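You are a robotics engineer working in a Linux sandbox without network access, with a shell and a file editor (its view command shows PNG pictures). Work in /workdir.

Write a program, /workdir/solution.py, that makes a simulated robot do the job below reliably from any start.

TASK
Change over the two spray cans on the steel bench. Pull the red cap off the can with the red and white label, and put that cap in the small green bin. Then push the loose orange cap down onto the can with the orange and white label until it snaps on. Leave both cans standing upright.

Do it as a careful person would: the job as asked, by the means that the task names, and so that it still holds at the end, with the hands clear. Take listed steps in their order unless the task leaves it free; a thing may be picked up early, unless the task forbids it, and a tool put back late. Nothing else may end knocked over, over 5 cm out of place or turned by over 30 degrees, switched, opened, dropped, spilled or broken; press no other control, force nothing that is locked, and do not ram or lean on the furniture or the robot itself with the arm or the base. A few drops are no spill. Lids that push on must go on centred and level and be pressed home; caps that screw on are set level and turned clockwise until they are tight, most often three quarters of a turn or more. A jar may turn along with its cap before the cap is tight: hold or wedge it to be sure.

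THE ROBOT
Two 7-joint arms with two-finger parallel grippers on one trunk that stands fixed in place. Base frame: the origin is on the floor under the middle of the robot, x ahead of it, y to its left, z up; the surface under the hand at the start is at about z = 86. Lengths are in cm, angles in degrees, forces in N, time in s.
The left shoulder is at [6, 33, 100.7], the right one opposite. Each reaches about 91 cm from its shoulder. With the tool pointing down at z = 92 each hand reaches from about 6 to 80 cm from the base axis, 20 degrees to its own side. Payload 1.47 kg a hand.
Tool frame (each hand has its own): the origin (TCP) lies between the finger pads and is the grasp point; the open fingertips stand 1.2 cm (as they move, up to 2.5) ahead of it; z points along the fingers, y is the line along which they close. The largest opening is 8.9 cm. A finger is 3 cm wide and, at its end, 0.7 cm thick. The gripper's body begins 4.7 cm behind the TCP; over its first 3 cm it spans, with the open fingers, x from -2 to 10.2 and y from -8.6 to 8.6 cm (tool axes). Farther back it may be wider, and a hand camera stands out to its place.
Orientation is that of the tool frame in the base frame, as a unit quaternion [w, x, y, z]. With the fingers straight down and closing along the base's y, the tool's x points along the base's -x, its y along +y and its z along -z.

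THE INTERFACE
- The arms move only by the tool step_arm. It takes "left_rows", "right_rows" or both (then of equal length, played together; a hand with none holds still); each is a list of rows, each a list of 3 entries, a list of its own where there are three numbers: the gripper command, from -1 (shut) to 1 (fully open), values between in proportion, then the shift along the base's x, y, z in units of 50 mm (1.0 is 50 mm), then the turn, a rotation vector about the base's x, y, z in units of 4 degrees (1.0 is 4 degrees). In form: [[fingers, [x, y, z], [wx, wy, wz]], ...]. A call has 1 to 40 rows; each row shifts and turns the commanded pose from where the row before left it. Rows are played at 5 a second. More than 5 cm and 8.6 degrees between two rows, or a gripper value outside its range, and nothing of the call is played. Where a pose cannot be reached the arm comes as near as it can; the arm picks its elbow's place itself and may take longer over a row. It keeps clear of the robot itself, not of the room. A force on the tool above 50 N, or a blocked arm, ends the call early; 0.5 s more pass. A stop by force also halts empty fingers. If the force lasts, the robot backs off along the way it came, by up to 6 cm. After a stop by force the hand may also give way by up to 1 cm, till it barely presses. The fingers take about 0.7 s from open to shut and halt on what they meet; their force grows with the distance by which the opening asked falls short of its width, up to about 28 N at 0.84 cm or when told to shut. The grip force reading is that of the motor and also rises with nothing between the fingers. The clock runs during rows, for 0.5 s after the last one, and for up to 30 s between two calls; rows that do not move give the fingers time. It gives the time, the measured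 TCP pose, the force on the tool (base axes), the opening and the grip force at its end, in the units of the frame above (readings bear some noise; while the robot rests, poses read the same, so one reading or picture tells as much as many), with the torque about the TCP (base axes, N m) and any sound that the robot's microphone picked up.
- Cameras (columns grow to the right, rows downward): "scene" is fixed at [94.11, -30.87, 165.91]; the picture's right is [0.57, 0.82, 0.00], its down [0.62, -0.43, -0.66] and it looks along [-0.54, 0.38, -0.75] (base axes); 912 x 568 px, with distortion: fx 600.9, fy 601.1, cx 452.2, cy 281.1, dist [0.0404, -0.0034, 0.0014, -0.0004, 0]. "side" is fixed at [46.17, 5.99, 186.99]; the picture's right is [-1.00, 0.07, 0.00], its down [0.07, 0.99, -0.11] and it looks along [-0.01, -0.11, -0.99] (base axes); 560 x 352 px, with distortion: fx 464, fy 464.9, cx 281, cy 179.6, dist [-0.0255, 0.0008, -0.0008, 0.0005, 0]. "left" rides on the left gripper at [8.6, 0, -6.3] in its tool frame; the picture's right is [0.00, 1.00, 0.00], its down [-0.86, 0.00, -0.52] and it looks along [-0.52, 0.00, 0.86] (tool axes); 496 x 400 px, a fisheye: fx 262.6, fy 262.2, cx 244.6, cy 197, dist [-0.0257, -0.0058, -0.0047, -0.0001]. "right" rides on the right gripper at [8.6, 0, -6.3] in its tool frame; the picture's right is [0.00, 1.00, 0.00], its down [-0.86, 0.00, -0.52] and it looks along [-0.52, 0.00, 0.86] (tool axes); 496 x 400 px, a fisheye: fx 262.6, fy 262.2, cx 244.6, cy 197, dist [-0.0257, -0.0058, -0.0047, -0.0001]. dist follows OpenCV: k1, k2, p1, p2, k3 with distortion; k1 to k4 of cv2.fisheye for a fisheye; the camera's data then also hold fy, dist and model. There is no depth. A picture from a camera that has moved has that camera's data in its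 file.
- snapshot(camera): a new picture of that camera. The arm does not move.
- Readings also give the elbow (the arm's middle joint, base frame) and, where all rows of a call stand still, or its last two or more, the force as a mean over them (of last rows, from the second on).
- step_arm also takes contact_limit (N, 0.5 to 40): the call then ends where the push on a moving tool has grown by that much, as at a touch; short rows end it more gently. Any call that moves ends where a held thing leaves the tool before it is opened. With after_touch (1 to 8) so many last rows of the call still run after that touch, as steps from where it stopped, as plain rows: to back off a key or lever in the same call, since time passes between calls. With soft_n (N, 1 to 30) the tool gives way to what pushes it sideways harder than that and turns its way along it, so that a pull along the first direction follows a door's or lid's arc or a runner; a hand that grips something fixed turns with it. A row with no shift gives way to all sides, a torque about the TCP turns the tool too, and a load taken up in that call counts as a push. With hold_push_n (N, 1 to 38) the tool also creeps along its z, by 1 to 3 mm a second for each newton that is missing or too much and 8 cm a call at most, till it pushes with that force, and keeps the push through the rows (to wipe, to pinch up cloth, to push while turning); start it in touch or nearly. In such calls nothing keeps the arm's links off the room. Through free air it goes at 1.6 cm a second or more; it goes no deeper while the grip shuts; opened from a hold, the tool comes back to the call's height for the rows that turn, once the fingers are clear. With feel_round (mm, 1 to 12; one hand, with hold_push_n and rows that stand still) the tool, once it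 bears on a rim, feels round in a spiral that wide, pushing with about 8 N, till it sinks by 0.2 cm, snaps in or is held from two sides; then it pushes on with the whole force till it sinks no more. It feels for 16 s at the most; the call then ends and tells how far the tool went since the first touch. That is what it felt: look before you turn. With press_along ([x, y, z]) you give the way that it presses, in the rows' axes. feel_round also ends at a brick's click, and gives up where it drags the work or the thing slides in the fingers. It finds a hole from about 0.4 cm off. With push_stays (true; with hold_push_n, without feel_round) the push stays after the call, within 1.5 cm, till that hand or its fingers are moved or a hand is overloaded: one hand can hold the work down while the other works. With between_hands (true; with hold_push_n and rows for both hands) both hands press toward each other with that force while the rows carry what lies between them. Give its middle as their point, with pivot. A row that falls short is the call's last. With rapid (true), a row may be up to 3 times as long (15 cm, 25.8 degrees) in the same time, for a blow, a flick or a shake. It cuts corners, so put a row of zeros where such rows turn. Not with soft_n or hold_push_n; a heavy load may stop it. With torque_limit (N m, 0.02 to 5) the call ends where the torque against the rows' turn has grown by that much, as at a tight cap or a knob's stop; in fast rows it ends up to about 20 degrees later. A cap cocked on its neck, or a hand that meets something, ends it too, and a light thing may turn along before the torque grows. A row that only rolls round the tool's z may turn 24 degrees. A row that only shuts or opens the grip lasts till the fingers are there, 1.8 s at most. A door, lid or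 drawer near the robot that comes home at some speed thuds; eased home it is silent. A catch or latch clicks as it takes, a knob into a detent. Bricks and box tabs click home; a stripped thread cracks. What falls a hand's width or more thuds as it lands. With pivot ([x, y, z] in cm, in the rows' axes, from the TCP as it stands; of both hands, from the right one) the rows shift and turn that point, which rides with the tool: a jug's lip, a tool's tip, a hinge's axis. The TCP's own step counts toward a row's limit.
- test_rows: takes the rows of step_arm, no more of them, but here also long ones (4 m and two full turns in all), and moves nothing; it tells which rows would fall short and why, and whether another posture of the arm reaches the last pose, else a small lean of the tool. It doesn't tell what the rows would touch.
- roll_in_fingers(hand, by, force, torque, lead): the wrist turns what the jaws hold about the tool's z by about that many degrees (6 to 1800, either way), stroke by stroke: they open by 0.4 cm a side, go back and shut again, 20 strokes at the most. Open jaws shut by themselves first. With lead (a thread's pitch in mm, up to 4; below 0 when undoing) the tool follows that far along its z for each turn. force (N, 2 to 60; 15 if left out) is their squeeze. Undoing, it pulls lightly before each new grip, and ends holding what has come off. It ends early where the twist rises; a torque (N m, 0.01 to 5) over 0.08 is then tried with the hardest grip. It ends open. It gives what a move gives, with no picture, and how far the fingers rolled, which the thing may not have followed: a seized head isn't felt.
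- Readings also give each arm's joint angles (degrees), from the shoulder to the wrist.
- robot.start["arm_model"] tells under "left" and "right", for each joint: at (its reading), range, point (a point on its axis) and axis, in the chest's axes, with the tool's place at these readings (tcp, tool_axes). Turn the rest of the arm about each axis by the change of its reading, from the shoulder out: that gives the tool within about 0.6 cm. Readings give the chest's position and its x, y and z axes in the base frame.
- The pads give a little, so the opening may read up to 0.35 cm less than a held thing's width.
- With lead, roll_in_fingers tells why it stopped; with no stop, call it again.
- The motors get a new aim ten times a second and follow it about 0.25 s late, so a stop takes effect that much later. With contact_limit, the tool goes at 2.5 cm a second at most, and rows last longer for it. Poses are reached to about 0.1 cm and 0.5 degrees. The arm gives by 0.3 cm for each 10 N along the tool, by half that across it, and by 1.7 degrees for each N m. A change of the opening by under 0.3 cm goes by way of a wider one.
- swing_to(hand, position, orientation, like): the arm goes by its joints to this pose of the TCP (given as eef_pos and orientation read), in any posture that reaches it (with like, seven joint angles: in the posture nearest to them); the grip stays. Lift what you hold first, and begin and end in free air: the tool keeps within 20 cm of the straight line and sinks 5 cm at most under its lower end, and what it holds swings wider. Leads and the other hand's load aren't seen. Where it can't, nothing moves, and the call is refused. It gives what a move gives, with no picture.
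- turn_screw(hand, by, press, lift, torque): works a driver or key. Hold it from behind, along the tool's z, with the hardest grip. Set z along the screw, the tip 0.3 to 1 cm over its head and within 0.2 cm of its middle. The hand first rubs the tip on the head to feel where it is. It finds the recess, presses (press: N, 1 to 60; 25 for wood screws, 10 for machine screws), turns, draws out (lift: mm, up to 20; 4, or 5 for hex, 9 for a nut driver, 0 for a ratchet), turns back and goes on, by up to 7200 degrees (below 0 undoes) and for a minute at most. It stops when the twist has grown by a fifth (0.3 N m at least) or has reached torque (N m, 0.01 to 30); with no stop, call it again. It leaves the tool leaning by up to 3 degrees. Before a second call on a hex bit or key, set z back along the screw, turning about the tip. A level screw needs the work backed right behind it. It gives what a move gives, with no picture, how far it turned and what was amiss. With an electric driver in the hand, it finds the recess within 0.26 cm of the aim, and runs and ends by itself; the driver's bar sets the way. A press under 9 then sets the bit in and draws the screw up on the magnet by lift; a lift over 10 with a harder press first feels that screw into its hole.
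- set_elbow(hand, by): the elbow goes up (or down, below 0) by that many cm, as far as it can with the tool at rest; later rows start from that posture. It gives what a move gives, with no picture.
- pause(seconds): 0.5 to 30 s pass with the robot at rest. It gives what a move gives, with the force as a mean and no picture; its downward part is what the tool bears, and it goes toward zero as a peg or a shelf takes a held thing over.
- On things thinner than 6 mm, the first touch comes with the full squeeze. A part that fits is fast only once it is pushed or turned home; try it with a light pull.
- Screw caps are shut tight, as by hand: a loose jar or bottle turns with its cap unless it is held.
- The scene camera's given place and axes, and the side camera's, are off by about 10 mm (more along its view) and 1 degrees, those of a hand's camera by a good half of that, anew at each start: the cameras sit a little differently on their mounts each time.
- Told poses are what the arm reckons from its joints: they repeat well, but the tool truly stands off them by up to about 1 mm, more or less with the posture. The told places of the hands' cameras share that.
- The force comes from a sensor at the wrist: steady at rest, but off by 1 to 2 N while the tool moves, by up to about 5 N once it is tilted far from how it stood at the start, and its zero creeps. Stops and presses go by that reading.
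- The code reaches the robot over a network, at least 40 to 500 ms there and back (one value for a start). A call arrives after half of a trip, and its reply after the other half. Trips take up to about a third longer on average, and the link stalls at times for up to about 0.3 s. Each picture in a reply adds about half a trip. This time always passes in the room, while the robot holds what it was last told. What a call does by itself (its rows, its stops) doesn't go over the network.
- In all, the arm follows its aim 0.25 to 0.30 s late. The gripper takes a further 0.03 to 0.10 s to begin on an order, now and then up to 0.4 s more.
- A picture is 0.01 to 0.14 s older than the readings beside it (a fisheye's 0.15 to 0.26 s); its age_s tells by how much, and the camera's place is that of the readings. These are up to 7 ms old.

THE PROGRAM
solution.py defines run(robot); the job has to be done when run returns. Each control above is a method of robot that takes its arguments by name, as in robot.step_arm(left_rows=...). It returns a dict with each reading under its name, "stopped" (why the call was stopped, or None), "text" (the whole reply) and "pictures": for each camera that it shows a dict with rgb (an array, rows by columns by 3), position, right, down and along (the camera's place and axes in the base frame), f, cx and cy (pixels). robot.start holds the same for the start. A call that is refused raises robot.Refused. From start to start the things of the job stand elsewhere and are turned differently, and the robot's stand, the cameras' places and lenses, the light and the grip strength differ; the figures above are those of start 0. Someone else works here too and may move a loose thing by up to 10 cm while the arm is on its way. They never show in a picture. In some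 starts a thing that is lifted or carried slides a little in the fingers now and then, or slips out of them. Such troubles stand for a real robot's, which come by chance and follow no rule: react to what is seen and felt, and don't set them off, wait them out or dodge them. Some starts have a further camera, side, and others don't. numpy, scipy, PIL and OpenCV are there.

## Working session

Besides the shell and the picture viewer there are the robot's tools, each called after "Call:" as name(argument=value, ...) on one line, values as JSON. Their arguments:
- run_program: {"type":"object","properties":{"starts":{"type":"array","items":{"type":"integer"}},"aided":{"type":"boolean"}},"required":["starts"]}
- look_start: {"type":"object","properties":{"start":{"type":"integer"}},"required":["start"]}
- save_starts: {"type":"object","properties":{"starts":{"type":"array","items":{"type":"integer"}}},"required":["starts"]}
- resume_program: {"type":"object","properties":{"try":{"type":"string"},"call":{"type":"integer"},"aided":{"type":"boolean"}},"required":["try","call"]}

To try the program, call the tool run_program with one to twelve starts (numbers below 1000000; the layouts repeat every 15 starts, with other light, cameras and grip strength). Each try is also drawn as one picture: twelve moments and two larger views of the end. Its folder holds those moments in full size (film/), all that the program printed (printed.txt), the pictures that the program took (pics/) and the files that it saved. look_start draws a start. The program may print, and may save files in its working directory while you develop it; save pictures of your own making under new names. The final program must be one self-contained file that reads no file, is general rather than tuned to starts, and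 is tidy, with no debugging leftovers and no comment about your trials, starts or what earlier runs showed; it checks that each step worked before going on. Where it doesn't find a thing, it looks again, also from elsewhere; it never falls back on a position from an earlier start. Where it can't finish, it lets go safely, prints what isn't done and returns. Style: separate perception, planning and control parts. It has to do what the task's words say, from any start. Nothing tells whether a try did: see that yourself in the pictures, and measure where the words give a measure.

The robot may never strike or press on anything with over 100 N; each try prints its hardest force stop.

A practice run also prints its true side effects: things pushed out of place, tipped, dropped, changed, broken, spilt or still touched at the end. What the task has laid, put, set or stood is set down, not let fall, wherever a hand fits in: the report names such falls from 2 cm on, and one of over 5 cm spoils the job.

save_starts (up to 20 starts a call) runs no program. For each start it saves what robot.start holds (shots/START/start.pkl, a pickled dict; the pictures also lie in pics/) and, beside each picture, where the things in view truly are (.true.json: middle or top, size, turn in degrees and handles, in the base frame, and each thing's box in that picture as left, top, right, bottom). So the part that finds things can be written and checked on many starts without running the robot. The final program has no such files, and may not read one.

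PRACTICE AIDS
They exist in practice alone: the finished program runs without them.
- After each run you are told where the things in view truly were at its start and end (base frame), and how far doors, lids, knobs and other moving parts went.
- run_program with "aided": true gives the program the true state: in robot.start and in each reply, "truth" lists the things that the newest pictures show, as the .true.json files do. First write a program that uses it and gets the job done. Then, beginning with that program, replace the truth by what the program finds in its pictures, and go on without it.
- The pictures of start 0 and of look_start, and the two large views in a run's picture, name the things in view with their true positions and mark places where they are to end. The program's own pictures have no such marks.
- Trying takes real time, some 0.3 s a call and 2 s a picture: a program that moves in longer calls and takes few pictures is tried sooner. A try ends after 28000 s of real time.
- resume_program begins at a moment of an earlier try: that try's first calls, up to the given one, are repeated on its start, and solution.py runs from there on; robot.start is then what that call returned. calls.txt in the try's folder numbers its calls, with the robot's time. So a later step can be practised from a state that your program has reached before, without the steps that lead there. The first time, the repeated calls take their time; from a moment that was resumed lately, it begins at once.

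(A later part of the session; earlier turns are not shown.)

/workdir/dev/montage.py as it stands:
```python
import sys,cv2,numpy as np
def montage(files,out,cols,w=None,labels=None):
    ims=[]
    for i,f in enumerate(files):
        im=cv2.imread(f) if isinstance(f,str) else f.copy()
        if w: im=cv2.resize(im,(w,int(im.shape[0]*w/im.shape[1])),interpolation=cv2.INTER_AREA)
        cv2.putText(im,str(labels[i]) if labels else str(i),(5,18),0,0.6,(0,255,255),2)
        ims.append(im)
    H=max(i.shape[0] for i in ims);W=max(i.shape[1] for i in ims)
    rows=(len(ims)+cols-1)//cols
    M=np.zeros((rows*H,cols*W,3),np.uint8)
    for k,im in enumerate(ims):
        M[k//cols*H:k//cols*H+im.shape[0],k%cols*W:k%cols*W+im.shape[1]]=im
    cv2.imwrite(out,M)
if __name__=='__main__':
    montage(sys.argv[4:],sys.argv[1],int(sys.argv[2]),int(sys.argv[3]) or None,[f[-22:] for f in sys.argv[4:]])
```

View /workdir/dev/m1.png

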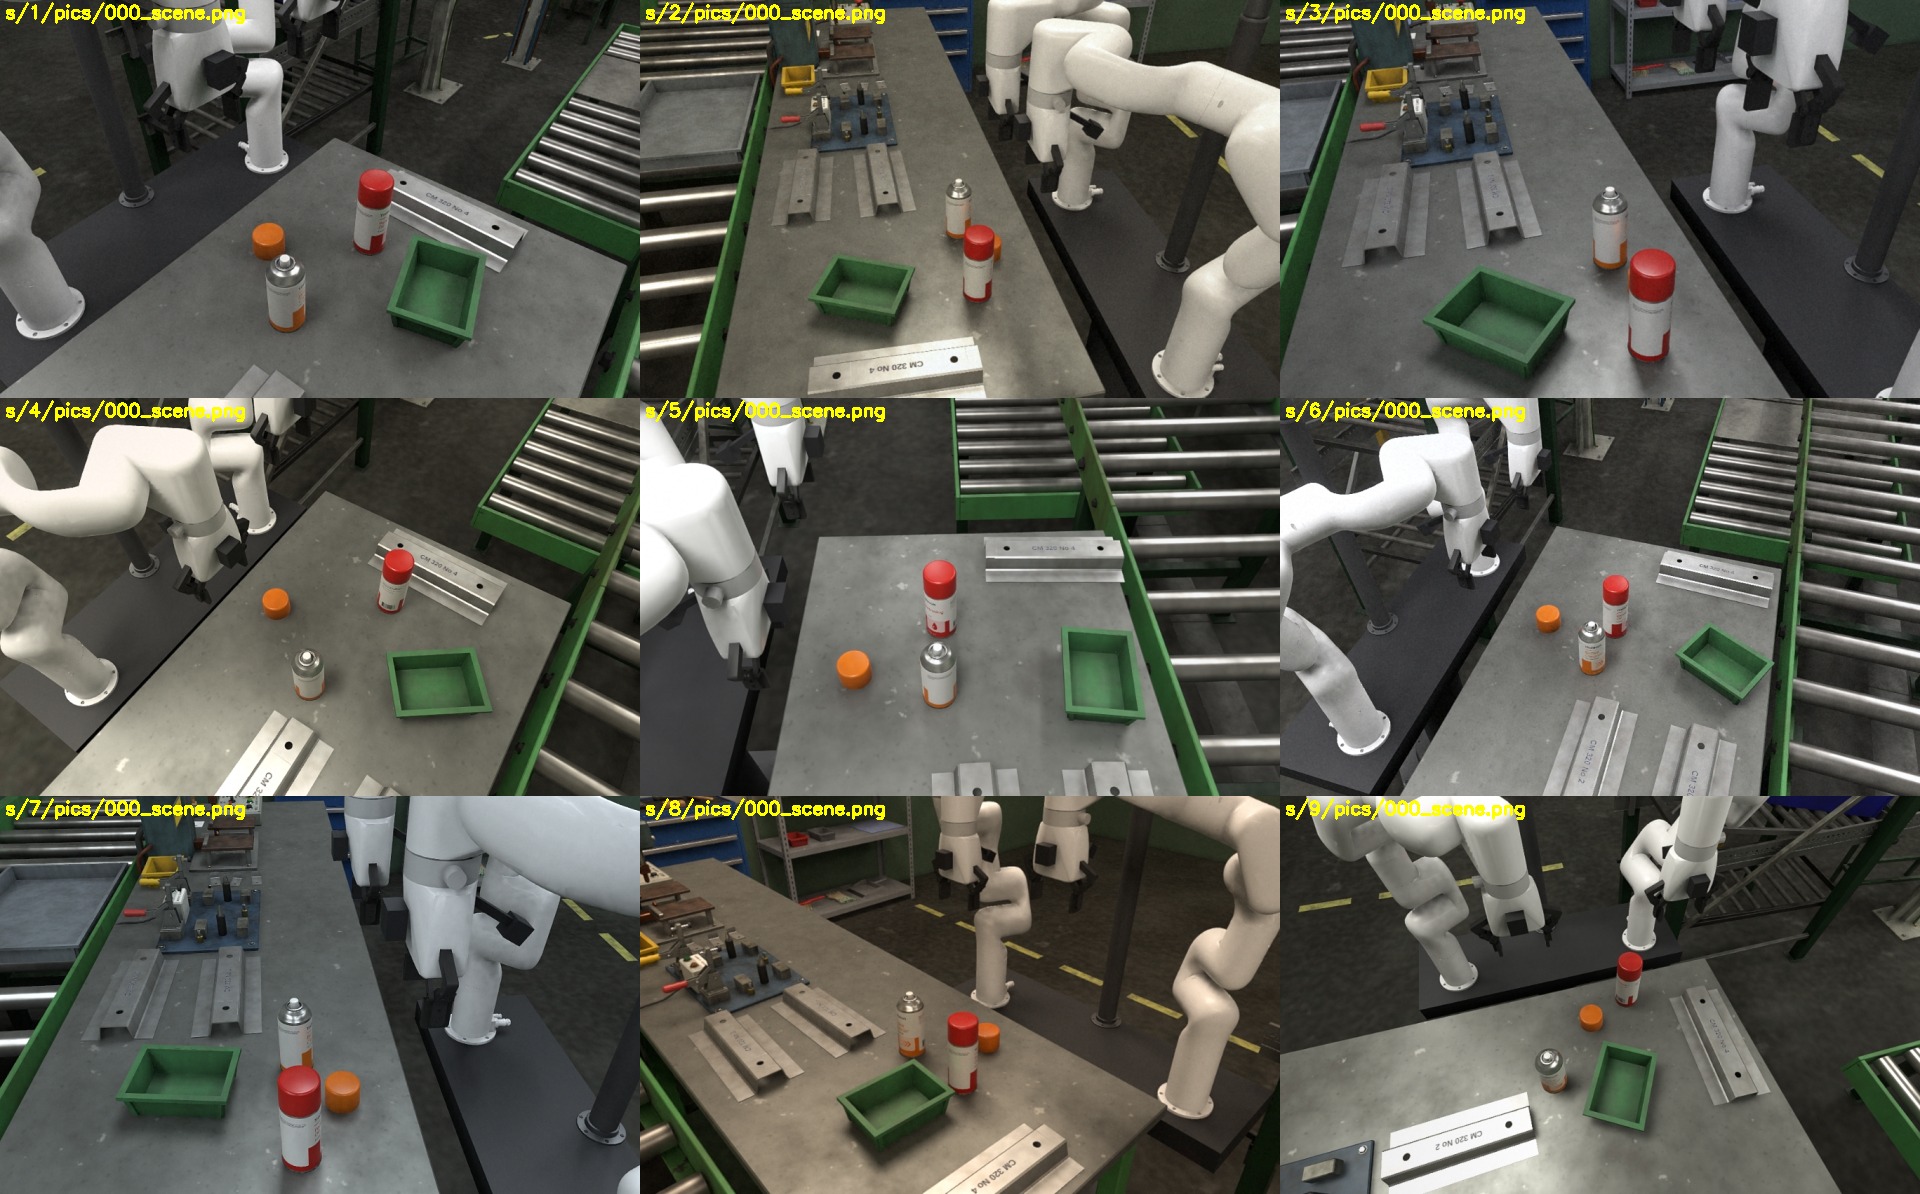

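View /workdir/dev/m2.png

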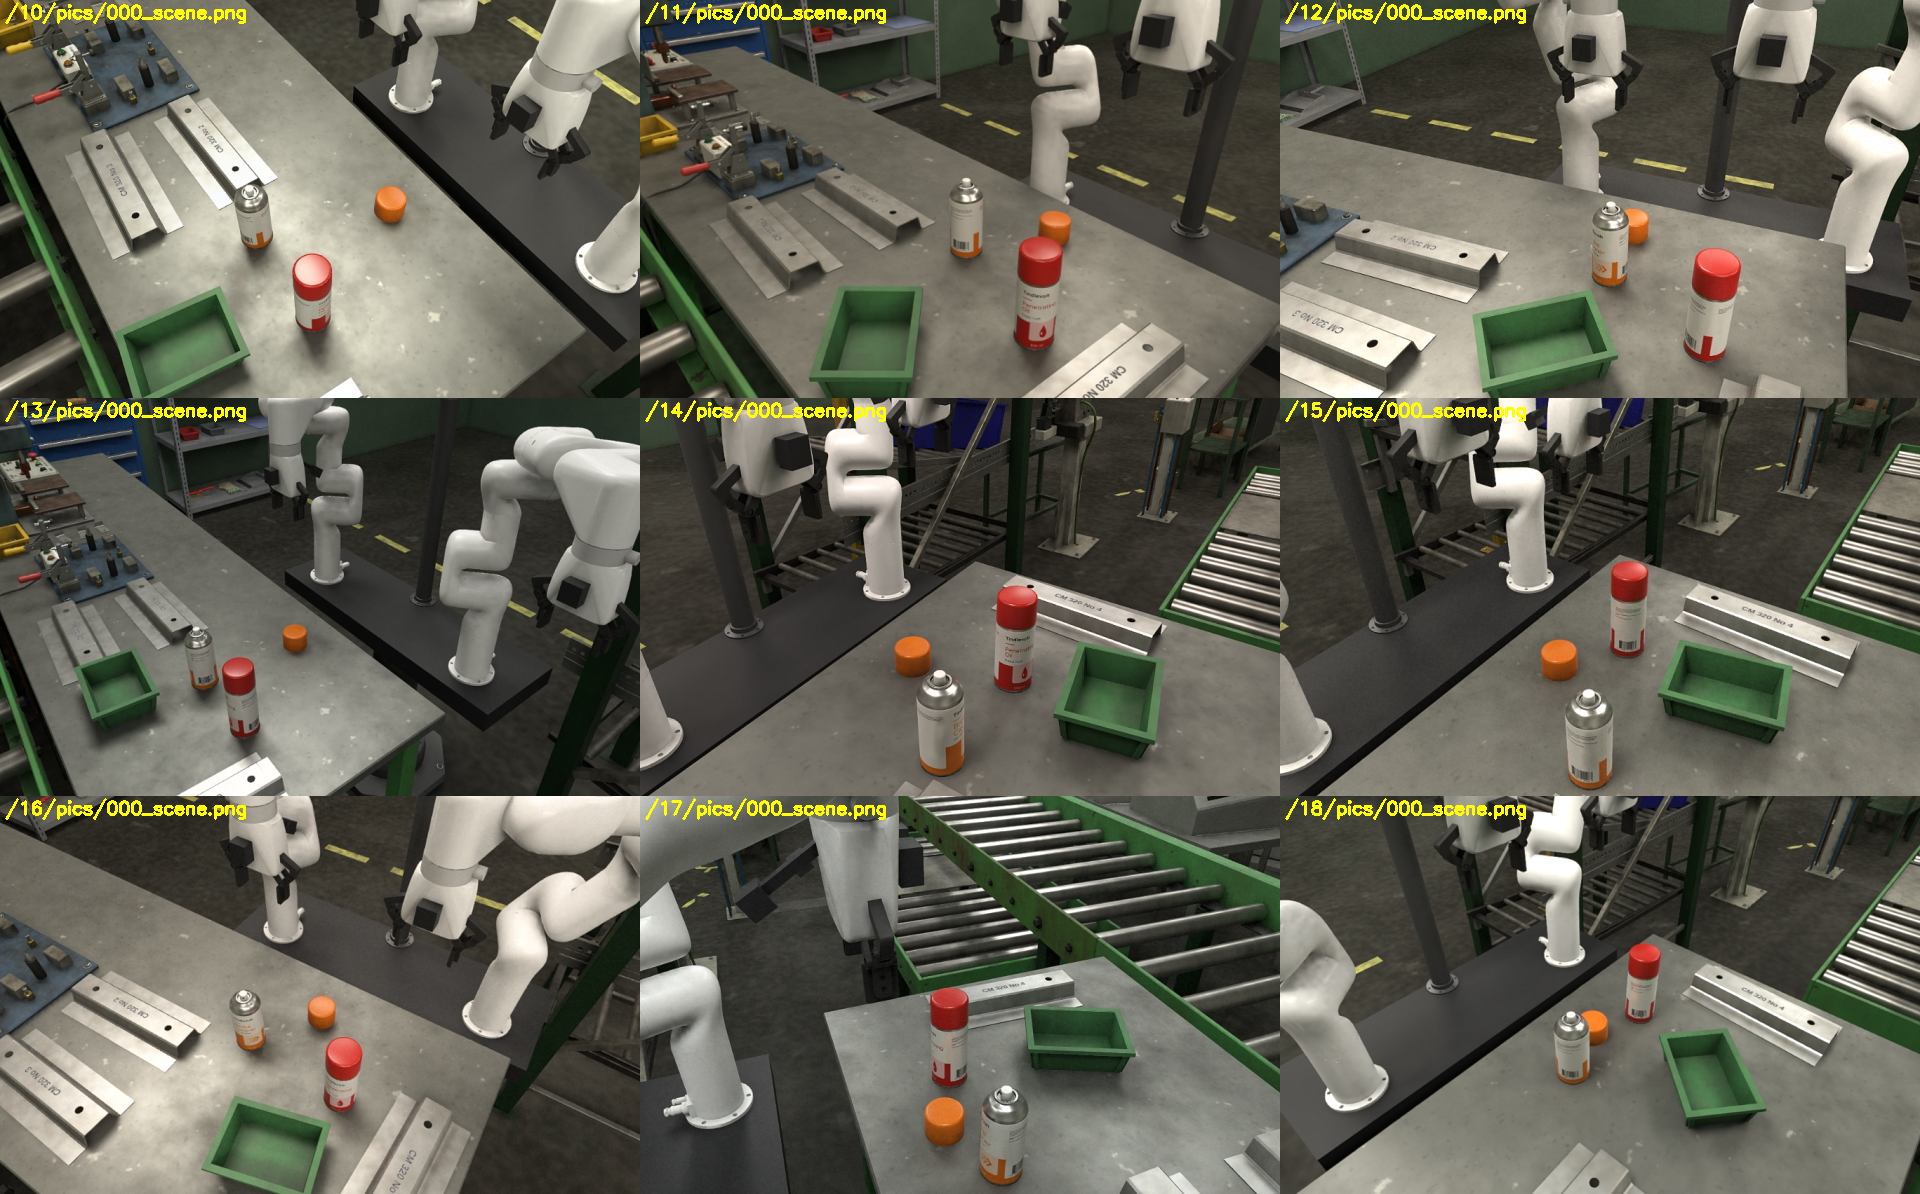

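View /workdir/dev/m3.png

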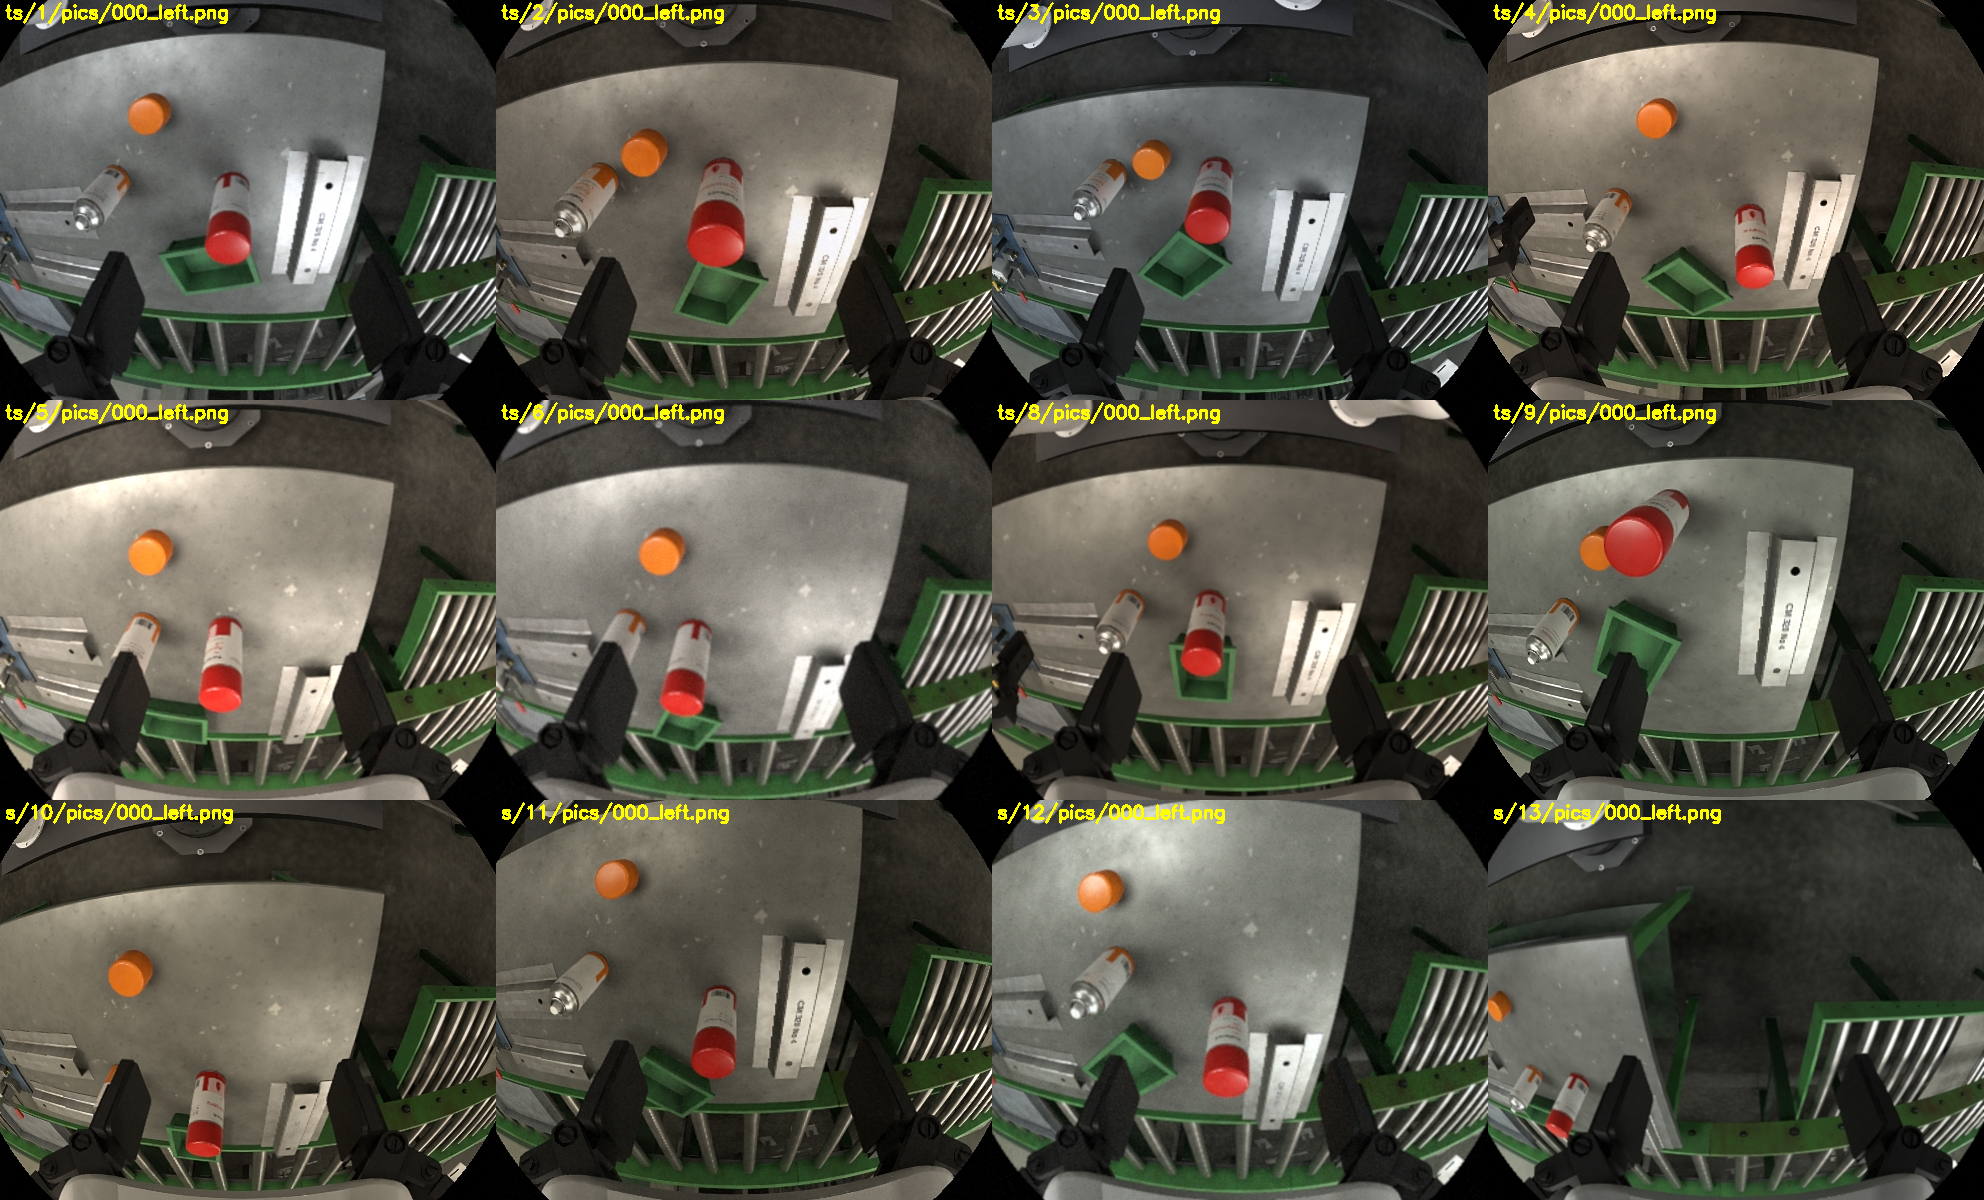

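```bash
cd /workdir; cat > dev/lib0.py <<'E'
import numpy as np, cv2, pickle, time
from scipy.spatial.transform import Rotation as Rot
def quat_to_R(q): return Rot.from_quat([q[1],q[2],q[3],q[0]]).as_matrix()
def R_to_quat(R):
    x,y,z,w=Rot.from_matrix(R).as_quat(); return [float(w),float(x),float(y),float(z)]
def skew(a): return np.array([[0,-a[2],a[1]],[a[2],0,-a[0]],[-a[1],a[0],0]])
def tool_R(az,pitch,up=True):
    """az: heading of the fingers; pitch below horizontal; up: camera above/outward"""
    a,p=np.radians([az,pitch])
    z=np.array([np.cos(a)*np.cos(p),np.sin(a)*np.cos(p),-np.sin(p)])
    x=np.array([np.cos(a)*np.sin(p),np.sin(a)*np.sin(p),np.cos(p)])*(1 if up else -1)
    return np.stack([x,np.cross(z,x),z],1)
class Kin:
    def __init__(s,start,hand):
        m=start['arm_model'][hand]; c=np.array(start['chest position']); A=np.array(start['chest axes']).T
        s.at=np.array(m['at']); s.lo,s.hi=np.array(m['range']).T
        s.pt=np.array(m['point'])@A.T+c; ax=np.array(m['axis'])@A.T; s.ax=ax/np.linalg.norm(ax,axis=1)[:,None]
        s.tcp=A@np.array(m['tcp'])+c; s.R0=A@np.array(m['tool_axes']).T
    def frames(s,q):
        q=np.atleast_2d(q); d=np.radians(q-s.at); n=len(q)
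        R=np.tile(np.eye(3),(n,1,1)); t=np.zeros((n,3)); Rs=[];ts=[]
        for j in range(7):
            K=skew(s.ax[j]); Rj=np.eye(3)+np.sin(d[:,j])[:,None,None]*K+(1-np.cos(d[:,j]))[:,None,None]*(K@K)
            tj=s.pt[j]-Rj@s.pt[j]
            t=t+np.einsum('nij,nj->ni',R,tj); R=R@Rj; Rs.append(R); ts.append(t)
        return np.stack(Rs,1),np.stack(ts,1)
    def fk(s,q):
        R,t=s.frames(q)
        return R[:,6]@s.tcp+t[:,6],R[:,6]@s.R0
    def pts(s,q):
        R,t=s.frames(q); return np.einsum('njab,jb->nja',R,s.pt)+t
    def ik(s,p,Rt,q0,iters=80,margin=3):
        q=np.atleast_2d(np.array(q0,float)).copy()
        for it in range(iters):
            R,t=s.frames(q); P=np.einsum('njab,jb->nja',R,s.pt)+t; A=np.einsum('njab,jb->nja',R,s.ax)
            tcp=R[:,6]@s.tcp+t[:,6]; Rc=R[:,6]@s.R0
            e=np.concatenate([(p-tcp)/25,Rot.from_matrix(Rt@Rc.transpose(0,2,1)).as_rotvec()],1)
            J=np.concatenate([np.cross(A,tcp[:,None]-P)/25,A],2).transpose(0,2,1)
            dq=np.einsum('nij,ni->nj',J,np.linalg.solve(J@J.transpose(0,2,1)+1e-3*np.eye(6),e[...,None])[...,0])
            dq*=np.minimum(1,0.35/(np.abs(dq).max(1)+1e-9))[:,None]
            q=np.clip(q+np.degrees(dq),s.lo+margin,s.hi-margin)
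        return q,np.linalg.norm(e,axis=1)*25
class Bot:
    def __init__(s,robot):
        s.r=robot; s.last=robot.start; s.g={'left':1.,'right':1.}; s.log=[]; s.shots=[]
        s.k={h:Kin(robot.start,h) for h in s.g} if 'arm_model' in robot.start else None
    def pose(s,h): return np.array(s.last[h+'_eef_pos']),quat_to_R(s.last[h+'_orientation'])
    def q(s,h): return np.array(s.last[h+'_joint angles'])
    def note(s,r,h,tag):
        s.last=r; s.log.append({k:v for k,v in r.items() if k!='pictures'})
        print(tag,h,'t',r['time_s'],'p',r[h+'_eef_pos'],'F',r[h+'_wrist_force'],'T',r[h+'_wrist_torque'],'w',r[h+'_grip_width'],r[h+'_grip_force'],'q',r[h+'_joint angles'],'stop',r['stopped'],{k:v for k,v in r.items() if not k.startswith(('left_','right_','chest')) and k not in('text','pictures','time_s','stopped','truth')})
        return r
    def rows(s,h,p,R,v=2.,w=6.,n=None):
        p0,R0=s.pose(h); p=p0 if p is None else np.array(p,float); R=R0 if R is None else R
        d=p-p0; rv=np.degrees(Rot.from_matrix(R@R0.T).as_rotvec())
        n=n or max(1,int(np.ceil(max(np.linalg.norm(d)/v,np.linalg.norm(rv)/w))))
        return [[s.g[h],(d/n/5).tolist(),(rv/n/4).tolist()]]*n
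    def move(s,h,p=None,R=None,v=2.,w=6.,**kw):
        rows=s.rows(h,p,R,v,w)
        for i in range(0,len(rows),40):
            r=s.note(s.r.step_arm(**{h+'_rows':rows[i:i+40]},**kw),h,'move')
            if r['stopped']: break
        return r
    def grip(s,h,g,n=1,**kw):
        s.g[h]=g; return s.note(s.r.step_arm(**{h+'_rows':[[g,[0,0,0],[0,0,0]]]*n},**kw),h,'grip')
    def swing(s,h,p,R,like=None):
        kw={} if like is None else {'like':[float(x) for x in like]}
        print('swing want',np.round(p,2),None if like is None else np.round(like,1))
        return s.note(s.r.swing_to(hand=h,position=[float(x) for x in p],orientation=R_to_quat(R),**kw),h,'swing')
    def snap(s,c):
        r=s.r.snapshot(camera=c); s.shots.append((c,r,{k:v for k,v in s.last.items() if k!='pictures'})); return r
    def save(s): pickle.dump({'log':s.log,'shots':s.shots,'start':s.r.start},open('log.pkl','wb'))
E
cat > dev/t1.py <<'E'
from lib0 import *
st=pickle.load(open('/workdir/shots/0/start.pkl','rb'))
np.set_printoptions(suppress=True,precision=1,linewidth=200)
k=Kin(st,'left')
print(k.pts(np.zeros(7)),k.fk(np.zeros(7)))
rng=np.random.default_rng(0)
for az in(0,-30,-60,-90,-120):
  for pitch,up,z in((5,True,93),(25,False,95)):
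    R=tool_R(az,pitch,up)
    q,e=k.ik(np.array([49,12,z]),R,rng.uniform(k.lo,k.hi,(300,7)))
    q=q[e<.05];P=k.pts(q)
    ok=(P[:,4,2]>94)&(P[:,3,2]>100)
    q=q[ok];P=P[ok]
    print(az,pitch,up,len(q))
    o=np.argsort(np.linalg.norm(q-k.at,axis=1))[:3]
    for i in o: print('    ',q[i],P[i,3],P[i,4])
E
cd dev; python3 t1.py
```

```text
[[[  6.   33.  100.7]
  [  6.   33.  100.7]
  [  6.   33.  130. ]
  [ 11.3  33.  130. ]
  [  3.5  33.  164.3]
  [  3.5  33.  164.3]
  [ -4.1  33.  174. ]]] (array([[ -4.1,  33. , 188.9]]), array([[[-1., -0., -0.],
        [ 0., -1., -0.],
        [-0., -0.,  1.]]]))
0 5 True 50
     [ 133.3   43.   -88.3  150.1 -127.4   35.6 -172. ] [ -3.9  14.8 122.1] [ 25.1  10.9 102.6]
     [ 133.3   43.   -88.3  150.1 -127.4   35.6 -172. ] [ -3.9  14.8 122.1] [ 25.1  10.9 102.6]
     [ 133.3   43.   -88.3  150.1 -127.4   35.6 -172. ] [ -3.9  14.8 122.1] [ 25.1  10.9 102.6]
0 25 False 134
     [  80.   -17.2  -43.3  150.6 -117.5   45.4  -48.2] [  8.7  38.6 129.8] [ 28.8  17.7 110. ]
     [  76.   -16.1  -39.6  150.4 -117.3   44.1  -47.4] [  8.2  37.9 130. ] [ 28.8  17.6 110.1]
     [  97.2  -25.5  -58.9  151.7 -118.9   54.   -53.1] [ 11.7  42.5 128.3] [ 28.6  18.1 109.6]
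-30 5 True 16
     [  97.9  -86.2 -100.7  156.4  170.9   44.3   96. ] [ 15.1  61.3 101.7] [31.6 30.8 95.9]
     [  98.3  -83.8 -100.1  156.5  170.5   44.7   98.7] [ 15.4  61.2 103. ] [31.6 30.8 96.3]
     [100.3 -68.3 -96.1 157.3 168.9  47.5 115.9] [ 16.1  59.1 111.1] [31.4 30.1 98.5]
-30 25 False 96
     [  98.5  -73.6  -83.5  154.1 -142.6   41.8 -100.3] [ 15.3  59.9 109.6] [ 32.9  29.9 104.2]
     [  94.4   10.7  -77.5  162.4  -20.2  -53.2 -163.4] [ 10.6  26.1 129.3] [28.1 26.6 98.8]
     [  98.   -67.7  -82.5  153.2 -143.6   38.4  -94.7] [ 14.9  58.9 112.5] [ 33.2  29.9 104.9]
-60 5 True 43
     [  45.9    4.   -42.6  151.7  119.6   73.8 -156.6] [ 12.7  31.2 129.7] [ 34.4  31.3 102.1]
     [  39.6    3.7  -36.3  151.6  119.5   73.4 -156.8] [ 12.7  31.5 129.7] [ 34.4  31.3 102.1]
     [  38.8    3.6  -35.5  151.6  119.5   73.3 -156.8] [ 12.7  31.5 129.7] [ 34.4  31.3 102.1]
-60 25 False 126
     [  97.1  -84.   -94.9  145.8  -99.    17.5 -171. ] [ 14.8  61.3 103.3] [37.3 34.7 98.6]
     [ 104.9  -44.6 -105.6  146.   -80.5  -19.4 -172. ] [ 16.4  52.6 120.6] [37.1 34.7 98.6]
     [ 104.9  -44.6 -105.6  146.   -80.5  -19.4 -172. ] [ 16.4  52.6 120.6] [37.1 34.7 98.6]
-90 5 True 42
     [  31.6   24.   -38.9  129.1   91.1  100.8 -148.9] [ 21.1  27.6 125.8] [ 45.1  36.  101.6]
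     [  17.6   20.7  -23.5  129.1   87.7   95.  -148.9] [ 20.8  30.5 126.4] [ 45.1  36.  101.6]
     [  36.8   25.9  -44.6  129.1   92.7  103.5 -148.8] [ 21.2  26.3 125.4] [ 45.1  36.  101.6]
-90 25 False 121
     [ 61.1  11.8 -62.9 130.   78.9  80.6  45.1] [ 14.1  28.  128.9] [ 43.6  32.1 110.3]
     [ 22.9   6.  -22.3 130.3  74.2  73.4  46.6] [ 14.1  31.8 129.3] [ 43.5  32.2 110.2]
     [ 21.7   6.  -21.1 130.3  74.1  73.3  46.6] [ 14.1  31.8 129.4] [ 43.5  32.2 110.2]
-120 5 True 36
     [  16.2   40.1  -23.6   98.4   70.8  117.8 -146.5] [ 28.2  28.7 120.1] [ 57.4  34.9 101.5]
     [ -14.3   38.2   14.8  100.1   56.4  101.7 -139.7] [ 27.8  37.2 120.6] [ 56.8  35.3 100.9]
     [ 123.2  -75.1 -105.6  104.7   10.8   75.1 -107.8] [ 26.   54.2 106.9] [54.9 36.7 97.5]
-120 25 False 94
     [ 32.4  29.2 -38.2 102.6  63.8 106.6  37.9] [ 22.9  26.1 124.3] [ 54.9  31.5 110.9]
     [ 34.7  30.2 -41.2 102.5  64.9 107.9  37.3] [ 22.9  25.5 124.1] [ 54.9  31.5 110.9]
     [ 41.9  34.3 -51.3 102.   69.  112.7  35.6] [ 23.1  23.2 123.1] [ 55.   31.3 111. ]
```

```bash
cd /workdir; cat > dev/e1.py <<'E'
def run(robot):
    np.set_printoptions(suppress=True,precision=2,linewidth=200)
    print([a for a in dir(robot) if not a.startswith('_')])
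    b=Bot(robot); rng=np.random.default_rng(0)
    cam=robot.start['pictures']['scene']; C=cam['position']; al=cam['along']; rt=cam['right']; dn=cam['down']
    r=b.move('left',[36,35,125]); print(r['text']); print(r.keys(), list(r['pictures']))
    t=robot.test_rows(left_rows=[[1,[5,0,0],[0,0,0]],[1,[5,0,0],[0,0,0]],[1,[5,0,0],[0,0,0]]]); print(t)
    t=robot.test_rows(left_rows=[[1,[1,0,0],[0,0,0]]]); print(t)
    def go(h,p,R):
        k=b.k[h]; q0=b.q(h)
        q,e=k.ik(p,R,np.vstack([q0,q0+rng.normal(0,40,(100,7))]))
        q=q[e<.05]
        if not len(q): print('no ik'); return False
        q=q[np.argmin(np.linalg.norm(q-q0,axis=1))]
        try: r=b.swing(h,p,R,q); print(r['text'][-300:])
        except robot.Refused as ex: print('refused',ex); return False
        return True
    z=rt/np.linalg.norm(rt); al=al/np.linalg.norm(al)
    p=C+al*48+rt*12
    for ang in (0,90,180,270):
        x=Rot.from_rotvec(z*np.radians(ang)).apply(al)
        R=np.stack([x,np.cross(z,x),z],1)
        if go('right',p,R):
            b.note(robot.pause(seconds=0.5),'right','pause')
            b.snap('scene')
            if ang in(0,180):
                for g in (0.48,-1,1):
                    b.grip('right',g,4); 
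                    if g<1: b.snap('scene'); b.snap('right')
    # close look at the bare can and the cap
    go('right',np.array([45,-25,115.]),tool_R(40,30))
    go('right',np.array([52,-20.7,101.]),tool_R(40,5)); b.note(robot.pause(seconds=0.5),'right','pause'); b.snap('right'); b.snap('scene')
    b.move('right',[52,-20.7,97.]); b.snap('right'); b.snap('scene')
    b.move('right',[52,-20.7,115.])
    b.move('right',[59,-14.8,110.],tool_R(20,90)); r=b.snap('right'); print({k:v for k,v in r.items() if k!='pictures'})
    b.save()
E
cat dev/lib0.py dev/e1.py > solution.py
```

```text
(no output)
```

Call:
run_program(starts=[0], aided=true)

```text
start 0: the program ran to its end; ended at 17 s after 18 calls; force stops 0; side effects: none; picture: runs/002_start0/film.png
truly, at the start (base frame, cm): penetrating oil can middle [49.0, 12.0, 94.1], turned -90.0 degrees; lid middle [49.0, 12.0, 101.3], turned -90.0 degrees; small green bin middle [70.0, 8.2, 89.0], turned 13.0 degrees; brake cleaner can middle [59.0, -14.8, 94.1], turned -110.0 degrees; lid middle [42.0, 0.0, 88.3], turned -90.0 degrees
truly, at the end (base frame, cm): penetrating oil can middle [49.0, 12.0, 94.1], turned -90.0 degrees; lid middle [49.0, 12.0, 101.3], turned -90.0 degrees; small green bin middle [70.0, 8.2, 89.0], turned 13.0 degrees; brake cleaner can middle [59.0, -14.8, 94.1], turned -110.0 degrees; lid middle [42.0, 0.0, 88.3], turned -90.0 degrees; steel cross member middle [65.0, -36.5, 87.9], turned -89.0 degrees; steel cross member middle [87.0, -37.0, 87.9], turned -92.0 degrees
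3.48]
chest position: [0.0, 0.01, 100.72]
chest axes: [[1.0, -0.0001, 0.0], [0.0001, 1.0, 0.0], [0.0, 0.0, 1.0]]
swing want [ 52.  -20.7 101. ] [  13.5  -16.9  -13.4  154.9  128.2   52.6 -151.3]
swing right t 8.3 p [52.07, -20.73, 100.94] F [-0.3, -0.8, 1.5] T [-0.1, 0.18, 0.14] w 8.88 0.1 q [12.1, -16.8, -11.9, 154.9, 128.4, 52.5, -151.1] stop None {}
 -0.8, 1.5]
right_wrist_torque: [-0.1, 0.18, 0.14]
right_grip_width: 8.88
right_grip_force: 0.1
right_joint angles: [12.1, -16.8, -11.9, 154.9, 128.4, 52.5, -151.1]
right_elbow: [2.69, -34.78, 130.21]
chest position: [0.0, 0.01, 100.72]
chest axes: [[1.0, 0.0, 0.0], [0.0, 1.0, 0.0], [0.0, 0.0, 1.0]]
pause right t 9.3 p [52.05, -20.7, 100.98] F [-0.3, -1.1, 1.5] T [-0.1, 0.19, 0.18] w 8.88 0.1 q [12.1, -16.9, -11.9, 154.9, 128.3, 52.4, -151.0] stop None {}
move right t 10.5 p [51.98, -20.73, 97.02] F [-0.2, -1.0, 1.5] T [-0.1, 0.19, 0.18] w 8.88 0.1 q [11.4, -9.7, -13.0, 156.1, 130.8, 59.8, -156.9] stop None {"right joints allow a turn about the tool's z of": [330.0, -20.0]}
move right t 13.0 p [51.92, -20.65, 115.02] F [-0.6, -1.5, 1.8] T [-0.11, 0.21, 0.2] w 8.88 0.2 q [14.2, -32.2, -7.9, 145.8, 113.2, 34.9, -125.6] stop None {"right joints allow a turn about the tool's z of": [360.0, -50.0]}
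move right t 16.6 p [59.0, -14.93, 110.06] F [-0.1, 0.1, 0.7] T [-0.01, -0.02, 0.01] w 8.88 0.1 q [-1.7, 20.1, 27.5, 71.2, -8.9, 90.9, 4.2] stop None {"right joints allow a turn about the tool's z of": [170.0, -190.0]}
{'stopped': None, 'text': 'taken', 'taken': '', 'truth': [{'name': 'penetrating oil can', 'centre': [49.0, 12.0, 94.1], 'size': [6.6, 6.6, 16.2], 'yaw': -90.0, 'tilt': 0, 'foot_top_z': [86.0, 102.1]}, {'name': 'lid', 'centre': [49.0, 12.0, 101.3], 'size': [6.6, 6.6, 4.6], 'yaw': -90.0, 'tilt': 0, 'foot_top_z': [99.0, 103.6]}, {'name': 'small green bin', 'centre': [70.0, 8.2, 89.0], 'size': [19.0, 14.0, 6.0], 'yaw': 13.0, 'tilt': 0, 'foot_top_z': [86.0, 92.0]}, {'name': 'brake cleaner can', 'centre': [59.0, -14.8, 94.1], 'size': [6.6, 6.6, 16.2], 'yaw': -110.0, 'tilt': 0, 'foot_top_z': [86.0, 102.1]}, {'name': 'lid', 'centre': [42.0, 0.0, 88.3], 'size': [6.6, 6.6, 4.6], 'yaw': -90.0, 'tilt': 0, 'foot_top_z': [86.0, 90.5]}, {'name': 'steel cross member', 'centre': [65.0, -36.5, 87.9], 'size': [32.0, 15.0, 3.8], 'yaw': -89.0, 'tilt': 0, 'foot_top_z': [86.0, 89.7]}, {'name': 'steel cross member', 'centre': [87.0, -37.0, 87.9], 'size': [32.0, 15.0, 3.8], 'yaw': -92.0, 'tilt': 0, 'foot_top_z': [86.0, 89.7]}]}
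```

```bash
cd /workdir; ls -R runs/002_start0 | head -80; cut -c1-700 runs/002_start0/printed.txt | grep -v -E '^(chest|right_(grip|joint|elbow|wrist))' | head -70; cat runs/002_start0/calls.txt | cut -c1-200
```

```text
runs/002_start0:
calls.txt
film
film.png
log.pkl
pics
printed.txt
solution.py

runs/002_start0/film:
00_0s.png
01_0s.png
02_6s.png
03_6s.png
04_9s.png
05_9s.png
06_11s.png
07_11s.png
08_17s.png
09_17s.png
10_17s.png
11_17s.png

runs/002_start0/pics:
000_left.json
000_left.png
000_right.json
000_right.png
000_scene.json
000_scene.png
000_side.json
000_side.png
012_right.json
012_right.png
013_scene.json
013_scene.png
015_right.json
015_right.png
016_scene.json
016_scene.png
020_right.json
020_right.png
['Refused', 'start']
move left t 2.8 p [36.02, 34.98, 125.01] F [0.0, 0.0, 0.0] T [0.0, 0.0, 0.01] w 8.88 0.1 q [59.0, -32.3, -33.9, 89.7, -19.4, 116.5, -159.5] stop None {"left joints allow a turn about the tool's z of": [60.0, -360.0]}
time_s: 2.8
left_eef_pos: [36.02, 34.98, 125.01]
left_orientation: [0.001, -0.001, 1.0, -0.001]
left_wrist_force: [0.0, 0.0, 0.0]
left_wrist_torque: [0.0, 0.0, 0.01]
left_grip_width: 8.88
left_grip_force: 0.1
left_joint angles: [59.0, -32.3, -33.9, 89.7, -19.4, 116.5, -159.5]
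left_elbow: [2.31, 44.8, 127.8]
right_eef_pos: [36.05, -15.31, 121.8]
right_orientation: [0.0, 0.0, 1.0, 0.0]
left joints allow a turn about the tool's z of: [60.0, -360.0]
dict_keys(['stopped', 'text', 'time_s', 'left_eef_pos', 'left_orientation', 'left_wrist_force', 'left_wrist_torque', 'left_grip_width', 'left_grip_force', 'left_joint angles', 'left_elbow', 'right_eef_pos', 'right_orientation', 'right_wrist_force', 'right_wrist_torque', 'right_grip_width', 'right_grip_force', 'right_joint angles', 'right_elbow', "left joints allow a turn about the tool's z of", 'chest position', 'chest axes', 'truth', 'pictures']) []
{'stopped': None, 'text': 'left hand would fall short: row 1, 2, 3 (row 1: the arm is stretched; short by 5.0 cm and 0.0 degrees; no clear posture reaches the last pose from here)', 'left hand would fall short': 'row 1, 2, 3 (row 1: the arm is stretched; short by 5.0 cm and 0.0 degrees; no clear posture reaches the last pose from here)', 'truth': [{'name': 'penetrating oil can', 'centre': [49.0, 12.0, 94.1], 'size': [6.6, 6.6, 16.2], 'yaw': -90.0, 'tilt': 0, 'foot_top_z': [86.0, 102.1]}, {'name': 'lid', 'centre': [49.0, 12.0, 101.3], 'size': [6.6, 6.6, 4.6], 'yaw': -90.0, 'tilt': 0, 'foot_top_z': [99.0, 103.6]}, {'name': 'small green bin', 'centre': [70.0, 8.2, 89.0], 'size': [19.0, 14.0, 6.
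{'stopped': None, 'text': 'every row is in reach', 'every row is in reach': '', 'truth': [{'name': 'penetrating oil can', 'centre': [49.0, 12.0, 94.1], 'size': [6.6, 6.6, 16.2], 'yaw': -90.0, 'tilt': 0, 'foot_top_z': [86.0, 102.1]}, {'name': 'lid', 'centre': [49.0, 12.0, 101.3], 'size': [6.6, 6.6, 4.6], 'yaw': -90.0, 'tilt': 0, 'foot_top_z': [99.0, 103.6]}, {'name': 'small green bin', 'centre': [70.0, 8.2, 89.0], 'size': [19.0, 14.0, 6.0], 'yaw': 13.0, 'tilt': 0, 'foot_top_z': [86.0, 92.0]}, {'name': 'brake cleaner can', 'centre': [59.0, -14.8, 94.1], 'size': [6.6, 6.6, 16.2], 'yaw': -110.0, 'tilt': 0, 'foot_top_z': [86.0, 102.1]}, {'name': 'lid', 'centre': [42.0, 0.0, 88.3], 'size': [6.6, 6
swing want [ 74.95  -2.93 129.85] [ 149.5  -65.6  -83.6   76.6  -41.4   12.5 -164.1]
refused it found no way there; nothing moved
swing want [ 74.95  -2.93 129.85] [  31.8   23.3  -22.5   72.8  103.2   45.1 -145. ]
refused it found no way there; nothing moved
swing want [ 74.95  -2.93 129.85] [ 31.5  23.3 -22.   72.8 103.   44.9 -55. ]
refused it found no way there; nothing moved
swing want [ 74.95  -2.93 129.85] [ 30.1  23.1 -20.1  72.8 102.4  44.4  34.9]
refused it found no way there; nothing moved
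swing want [ 45. -25. 115.] [ 17.2 -49.6 -13.3 150.5  41.2  33.1 -62.2]
swing right t 5.7 p [44.97, -24.96, 114.96] F [-0.2, -0.3, 1.5] T [-0.07, 0.14, 0.1] w 8.88 0.0 q [17.9, -49.8, -13.9, 150.7, 40.7, 32.6, -61.9] stop None {}
 1.5]
swing want [ 52.  -20.7 101. ] [  13.5  -16.9  -13.4  154.9  128.2   52.6 -151.3]
swing right t 8.3 p [52.07, -20.73, 100.94] F [-0.3, -0.8, 1.5] T [-0.1, 0.18, 0.14] w 8.88 0.1 q [12.1, -16.8, -11.9, 154.9, 128.4, 52.5, -151.1] stop None {}
 -0.8, 1.5]
pause right t 9.3 p [52.05, -20.7, 100.98] F [-0.3, -1.1, 1.5] T [-0.1, 0.19, 0.18] w 8.88 0.1 q [12.1, -16.9, -11.9, 154.9, 128.3, 52.4, -151.0] stop None {}
move right t 10.5 p [51.98, -20.73, 97.02] F [-0.2, -1.0, 1.5] T [-0.1, 0.19, 0.18] w 8.88 0.1 q [11.4, -9.7, -13.0, 156.1, 130.8, 59.8, -156.9] stop None {"right joints allow a turn about the tool's z of": [330.0, -20.0]}
move right t 13.0 p [51.92, -20.65, 115.02] F [-0.6, -1.5, 1.8] T [-0.11, 0.21, 0.2] w 8.88 0.2 q [14.2, -32.2, -7.9, 145.8, 113.2, 34.9, -125.6] stop None {"right joints allow a turn about the tool's z of": [360.0, -50.0]}
move right t 16.6 p [59.0, -14.93, 110.06] F [-0.1, 0.1, 0.7] T [-0.01, -0.02, 0.01] w 8.88 0.1 q [-1.7, 20.1, 27.5, 71.2, -8.9, 90.9, 4.2] stop None {"right joints allow a turn about the tool's z of": [170.0, -190.0]}
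{'stopped': None, 'text': 'taken', 'taken': '', 'truth': [{'name': 'penetrating oil can', 'centre': [49.0, 12.0, 94.1], 'size': [6.6, 6.6, 16.2], 'yaw': -90.0, 'tilt': 0, 'foot_top_z': [86.0, 102.1]}, {'name': 'lid', 'centre': [49.0, 12.0, 101.3], 'size': [6.6, 6.6, 4.6], 'yaw': -90.0, 'tilt': 0, 'foot_top_z': [99.0, 103.6]}, {'name': 'small green bin', 'centre': [70.0, 8.2, 89.0], 'size': [19.0, 14.0, 6.0], 'yaw': 13.0, 'tilt': 0, 'foot_top_z': [86.0, 92.0]}, {'name': 'brake cleaner can', 'centre': [59.0, -14.8, 94.1], 'size': [6.6, 6.6, 16.2], 'yaw': -110.0, 'tilt': 0, 'foot_top_z': [86.0, 102.1]}, {'name': 'lid', 'centre': [42.0, 0.0, 88.3], 'size': [6.6, 6.6, 4.6], 'yaw': -90.0, 'tilt': 
1 2.8 s step_arm
2 2.9 s test_rows
3 2.9 s test_rows
4 5.7 s swing_to
5 8.3 s swing_to
6 9.3 s pause
7 9.4 s snapshot
8 9.5 s snapshot
9 10.5 s step_arm
10 10.5 s snapshot
11 10.6 s snapshot
12 13.0 s step_arm
13 16.6 s step_arm
14 16.7 s snapshot
```

View /workdir/runs/002_start0/film.png

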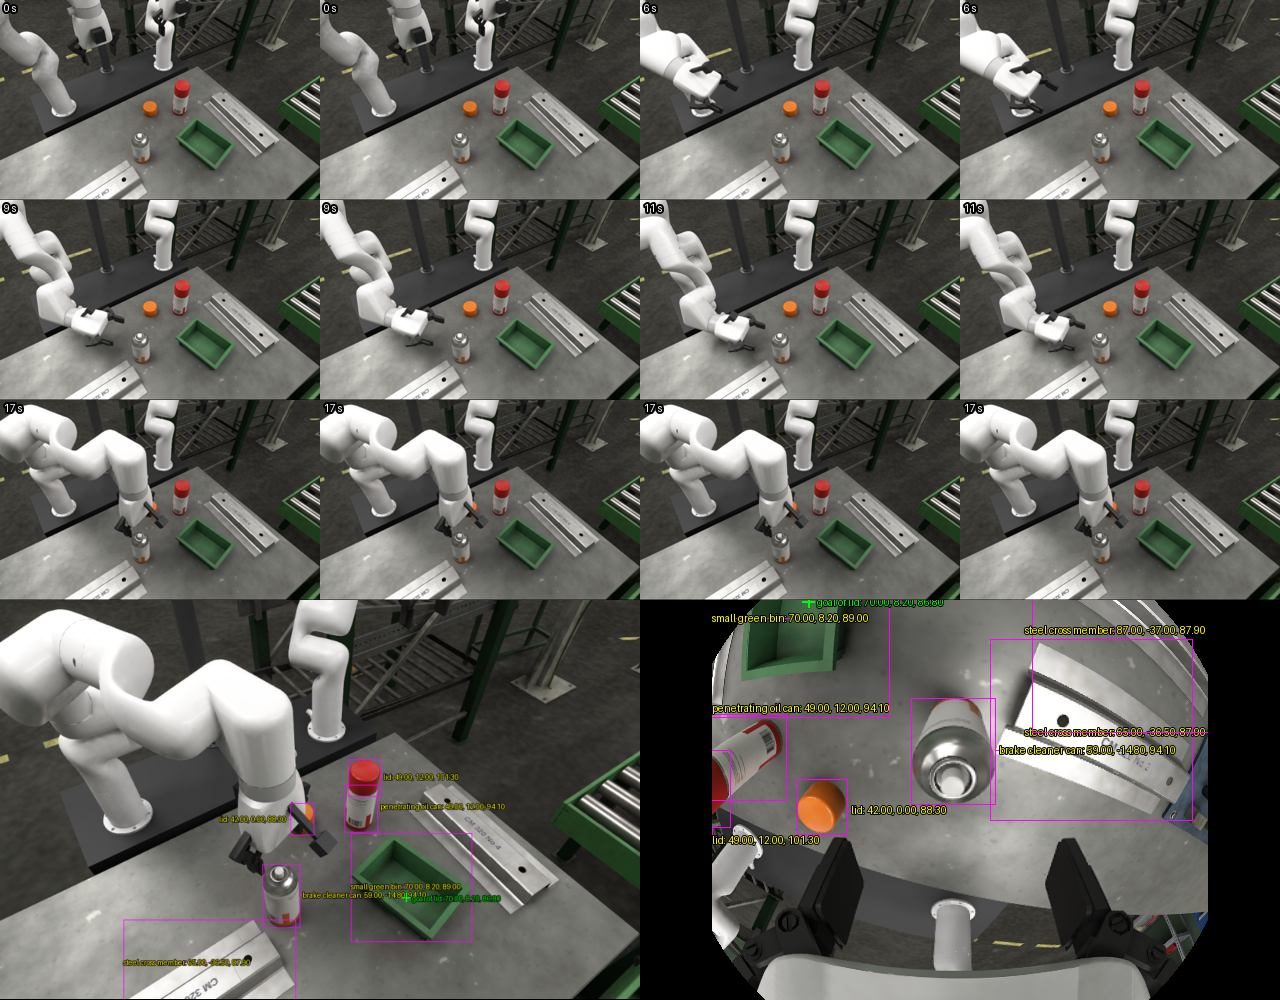

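```bash
cd /workdir; python3 dev/montage.py dev/m1.png 2 992 runs/002_start0/pics/0{12,15,20}_right.png
cat > dev/t2.py <<'E'
from lib0 import *
st=pickle.load(open('/workdir/shots/0/start.pkl','rb'))
np.set_printoptions(suppress=True,precision=1,linewidth=200)
k=Kin(st,'right')
for q1 in ([ 30.1,23.1,-20.1,72.8,102.4,44.4,34.9],[ 17.2,-49.6,-13.3,150.5,41.2,33.1,-62.2]):
    Q=np.linspace(k.at,q1,11); print(k.fk(Q)[0])
print(k.fk(np.linspace([ 17.2,-49.6,-13.3,150.5,41.2,33.1,-62.2],[12.1, -16.8, -11.9, 154.9, 128.4, 52.5, -151.1],11))[0])
E
cd dev; python3 t2.py
```

```text
[[ 36.  -15.3 121.8]
 [ 37.  -10.  122.1]
 [ 38.7  -5.1 122.9]
 [ 41.   -0.8 124.2]
 [ 44.2   2.6 125.8]
 [ 48.2   5.  127.5]
 [ 53.    6.1 129.1]
 [ 58.2   5.9 130.4]
 [ 63.9   4.2 131.1]
 [ 69.6   1.2 130.9]
 [ 75.   -3.  129.8]]
[[ 36.  -15.3 121.8]
 [ 36.6 -14.6 120.7]
 [ 37.3 -14.  119.9]
 [ 38.  -13.7 119.3]
 [ 38.8 -13.7 118.9]
 [ 39.9 -14.1 118.6]
 [ 41.  -15.1 118.3]
 [ 42.2 -16.6 117.9]
 [ 43.4 -18.8 117.2]
 [ 44.3 -21.5 116.3]
 [ 45.  -25.  115. ]]
[[ 45.  -25.  115. ]
 [ 45.3 -23.6 112.8]
 [ 45.6 -22.4 110.9]
 [ 45.9 -21.3 109.2]
 [ 46.3 -20.3 107.7]
 [ 46.9 -19.6 106.5]
 [ 47.7 -19.1 105.4]
 [ 48.6 -18.9 104.3]
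 [ 49.7 -19.1 103.3]
 [ 50.8 -19.7 102.2]
 [ 52.  -20.7 100.9]]
```

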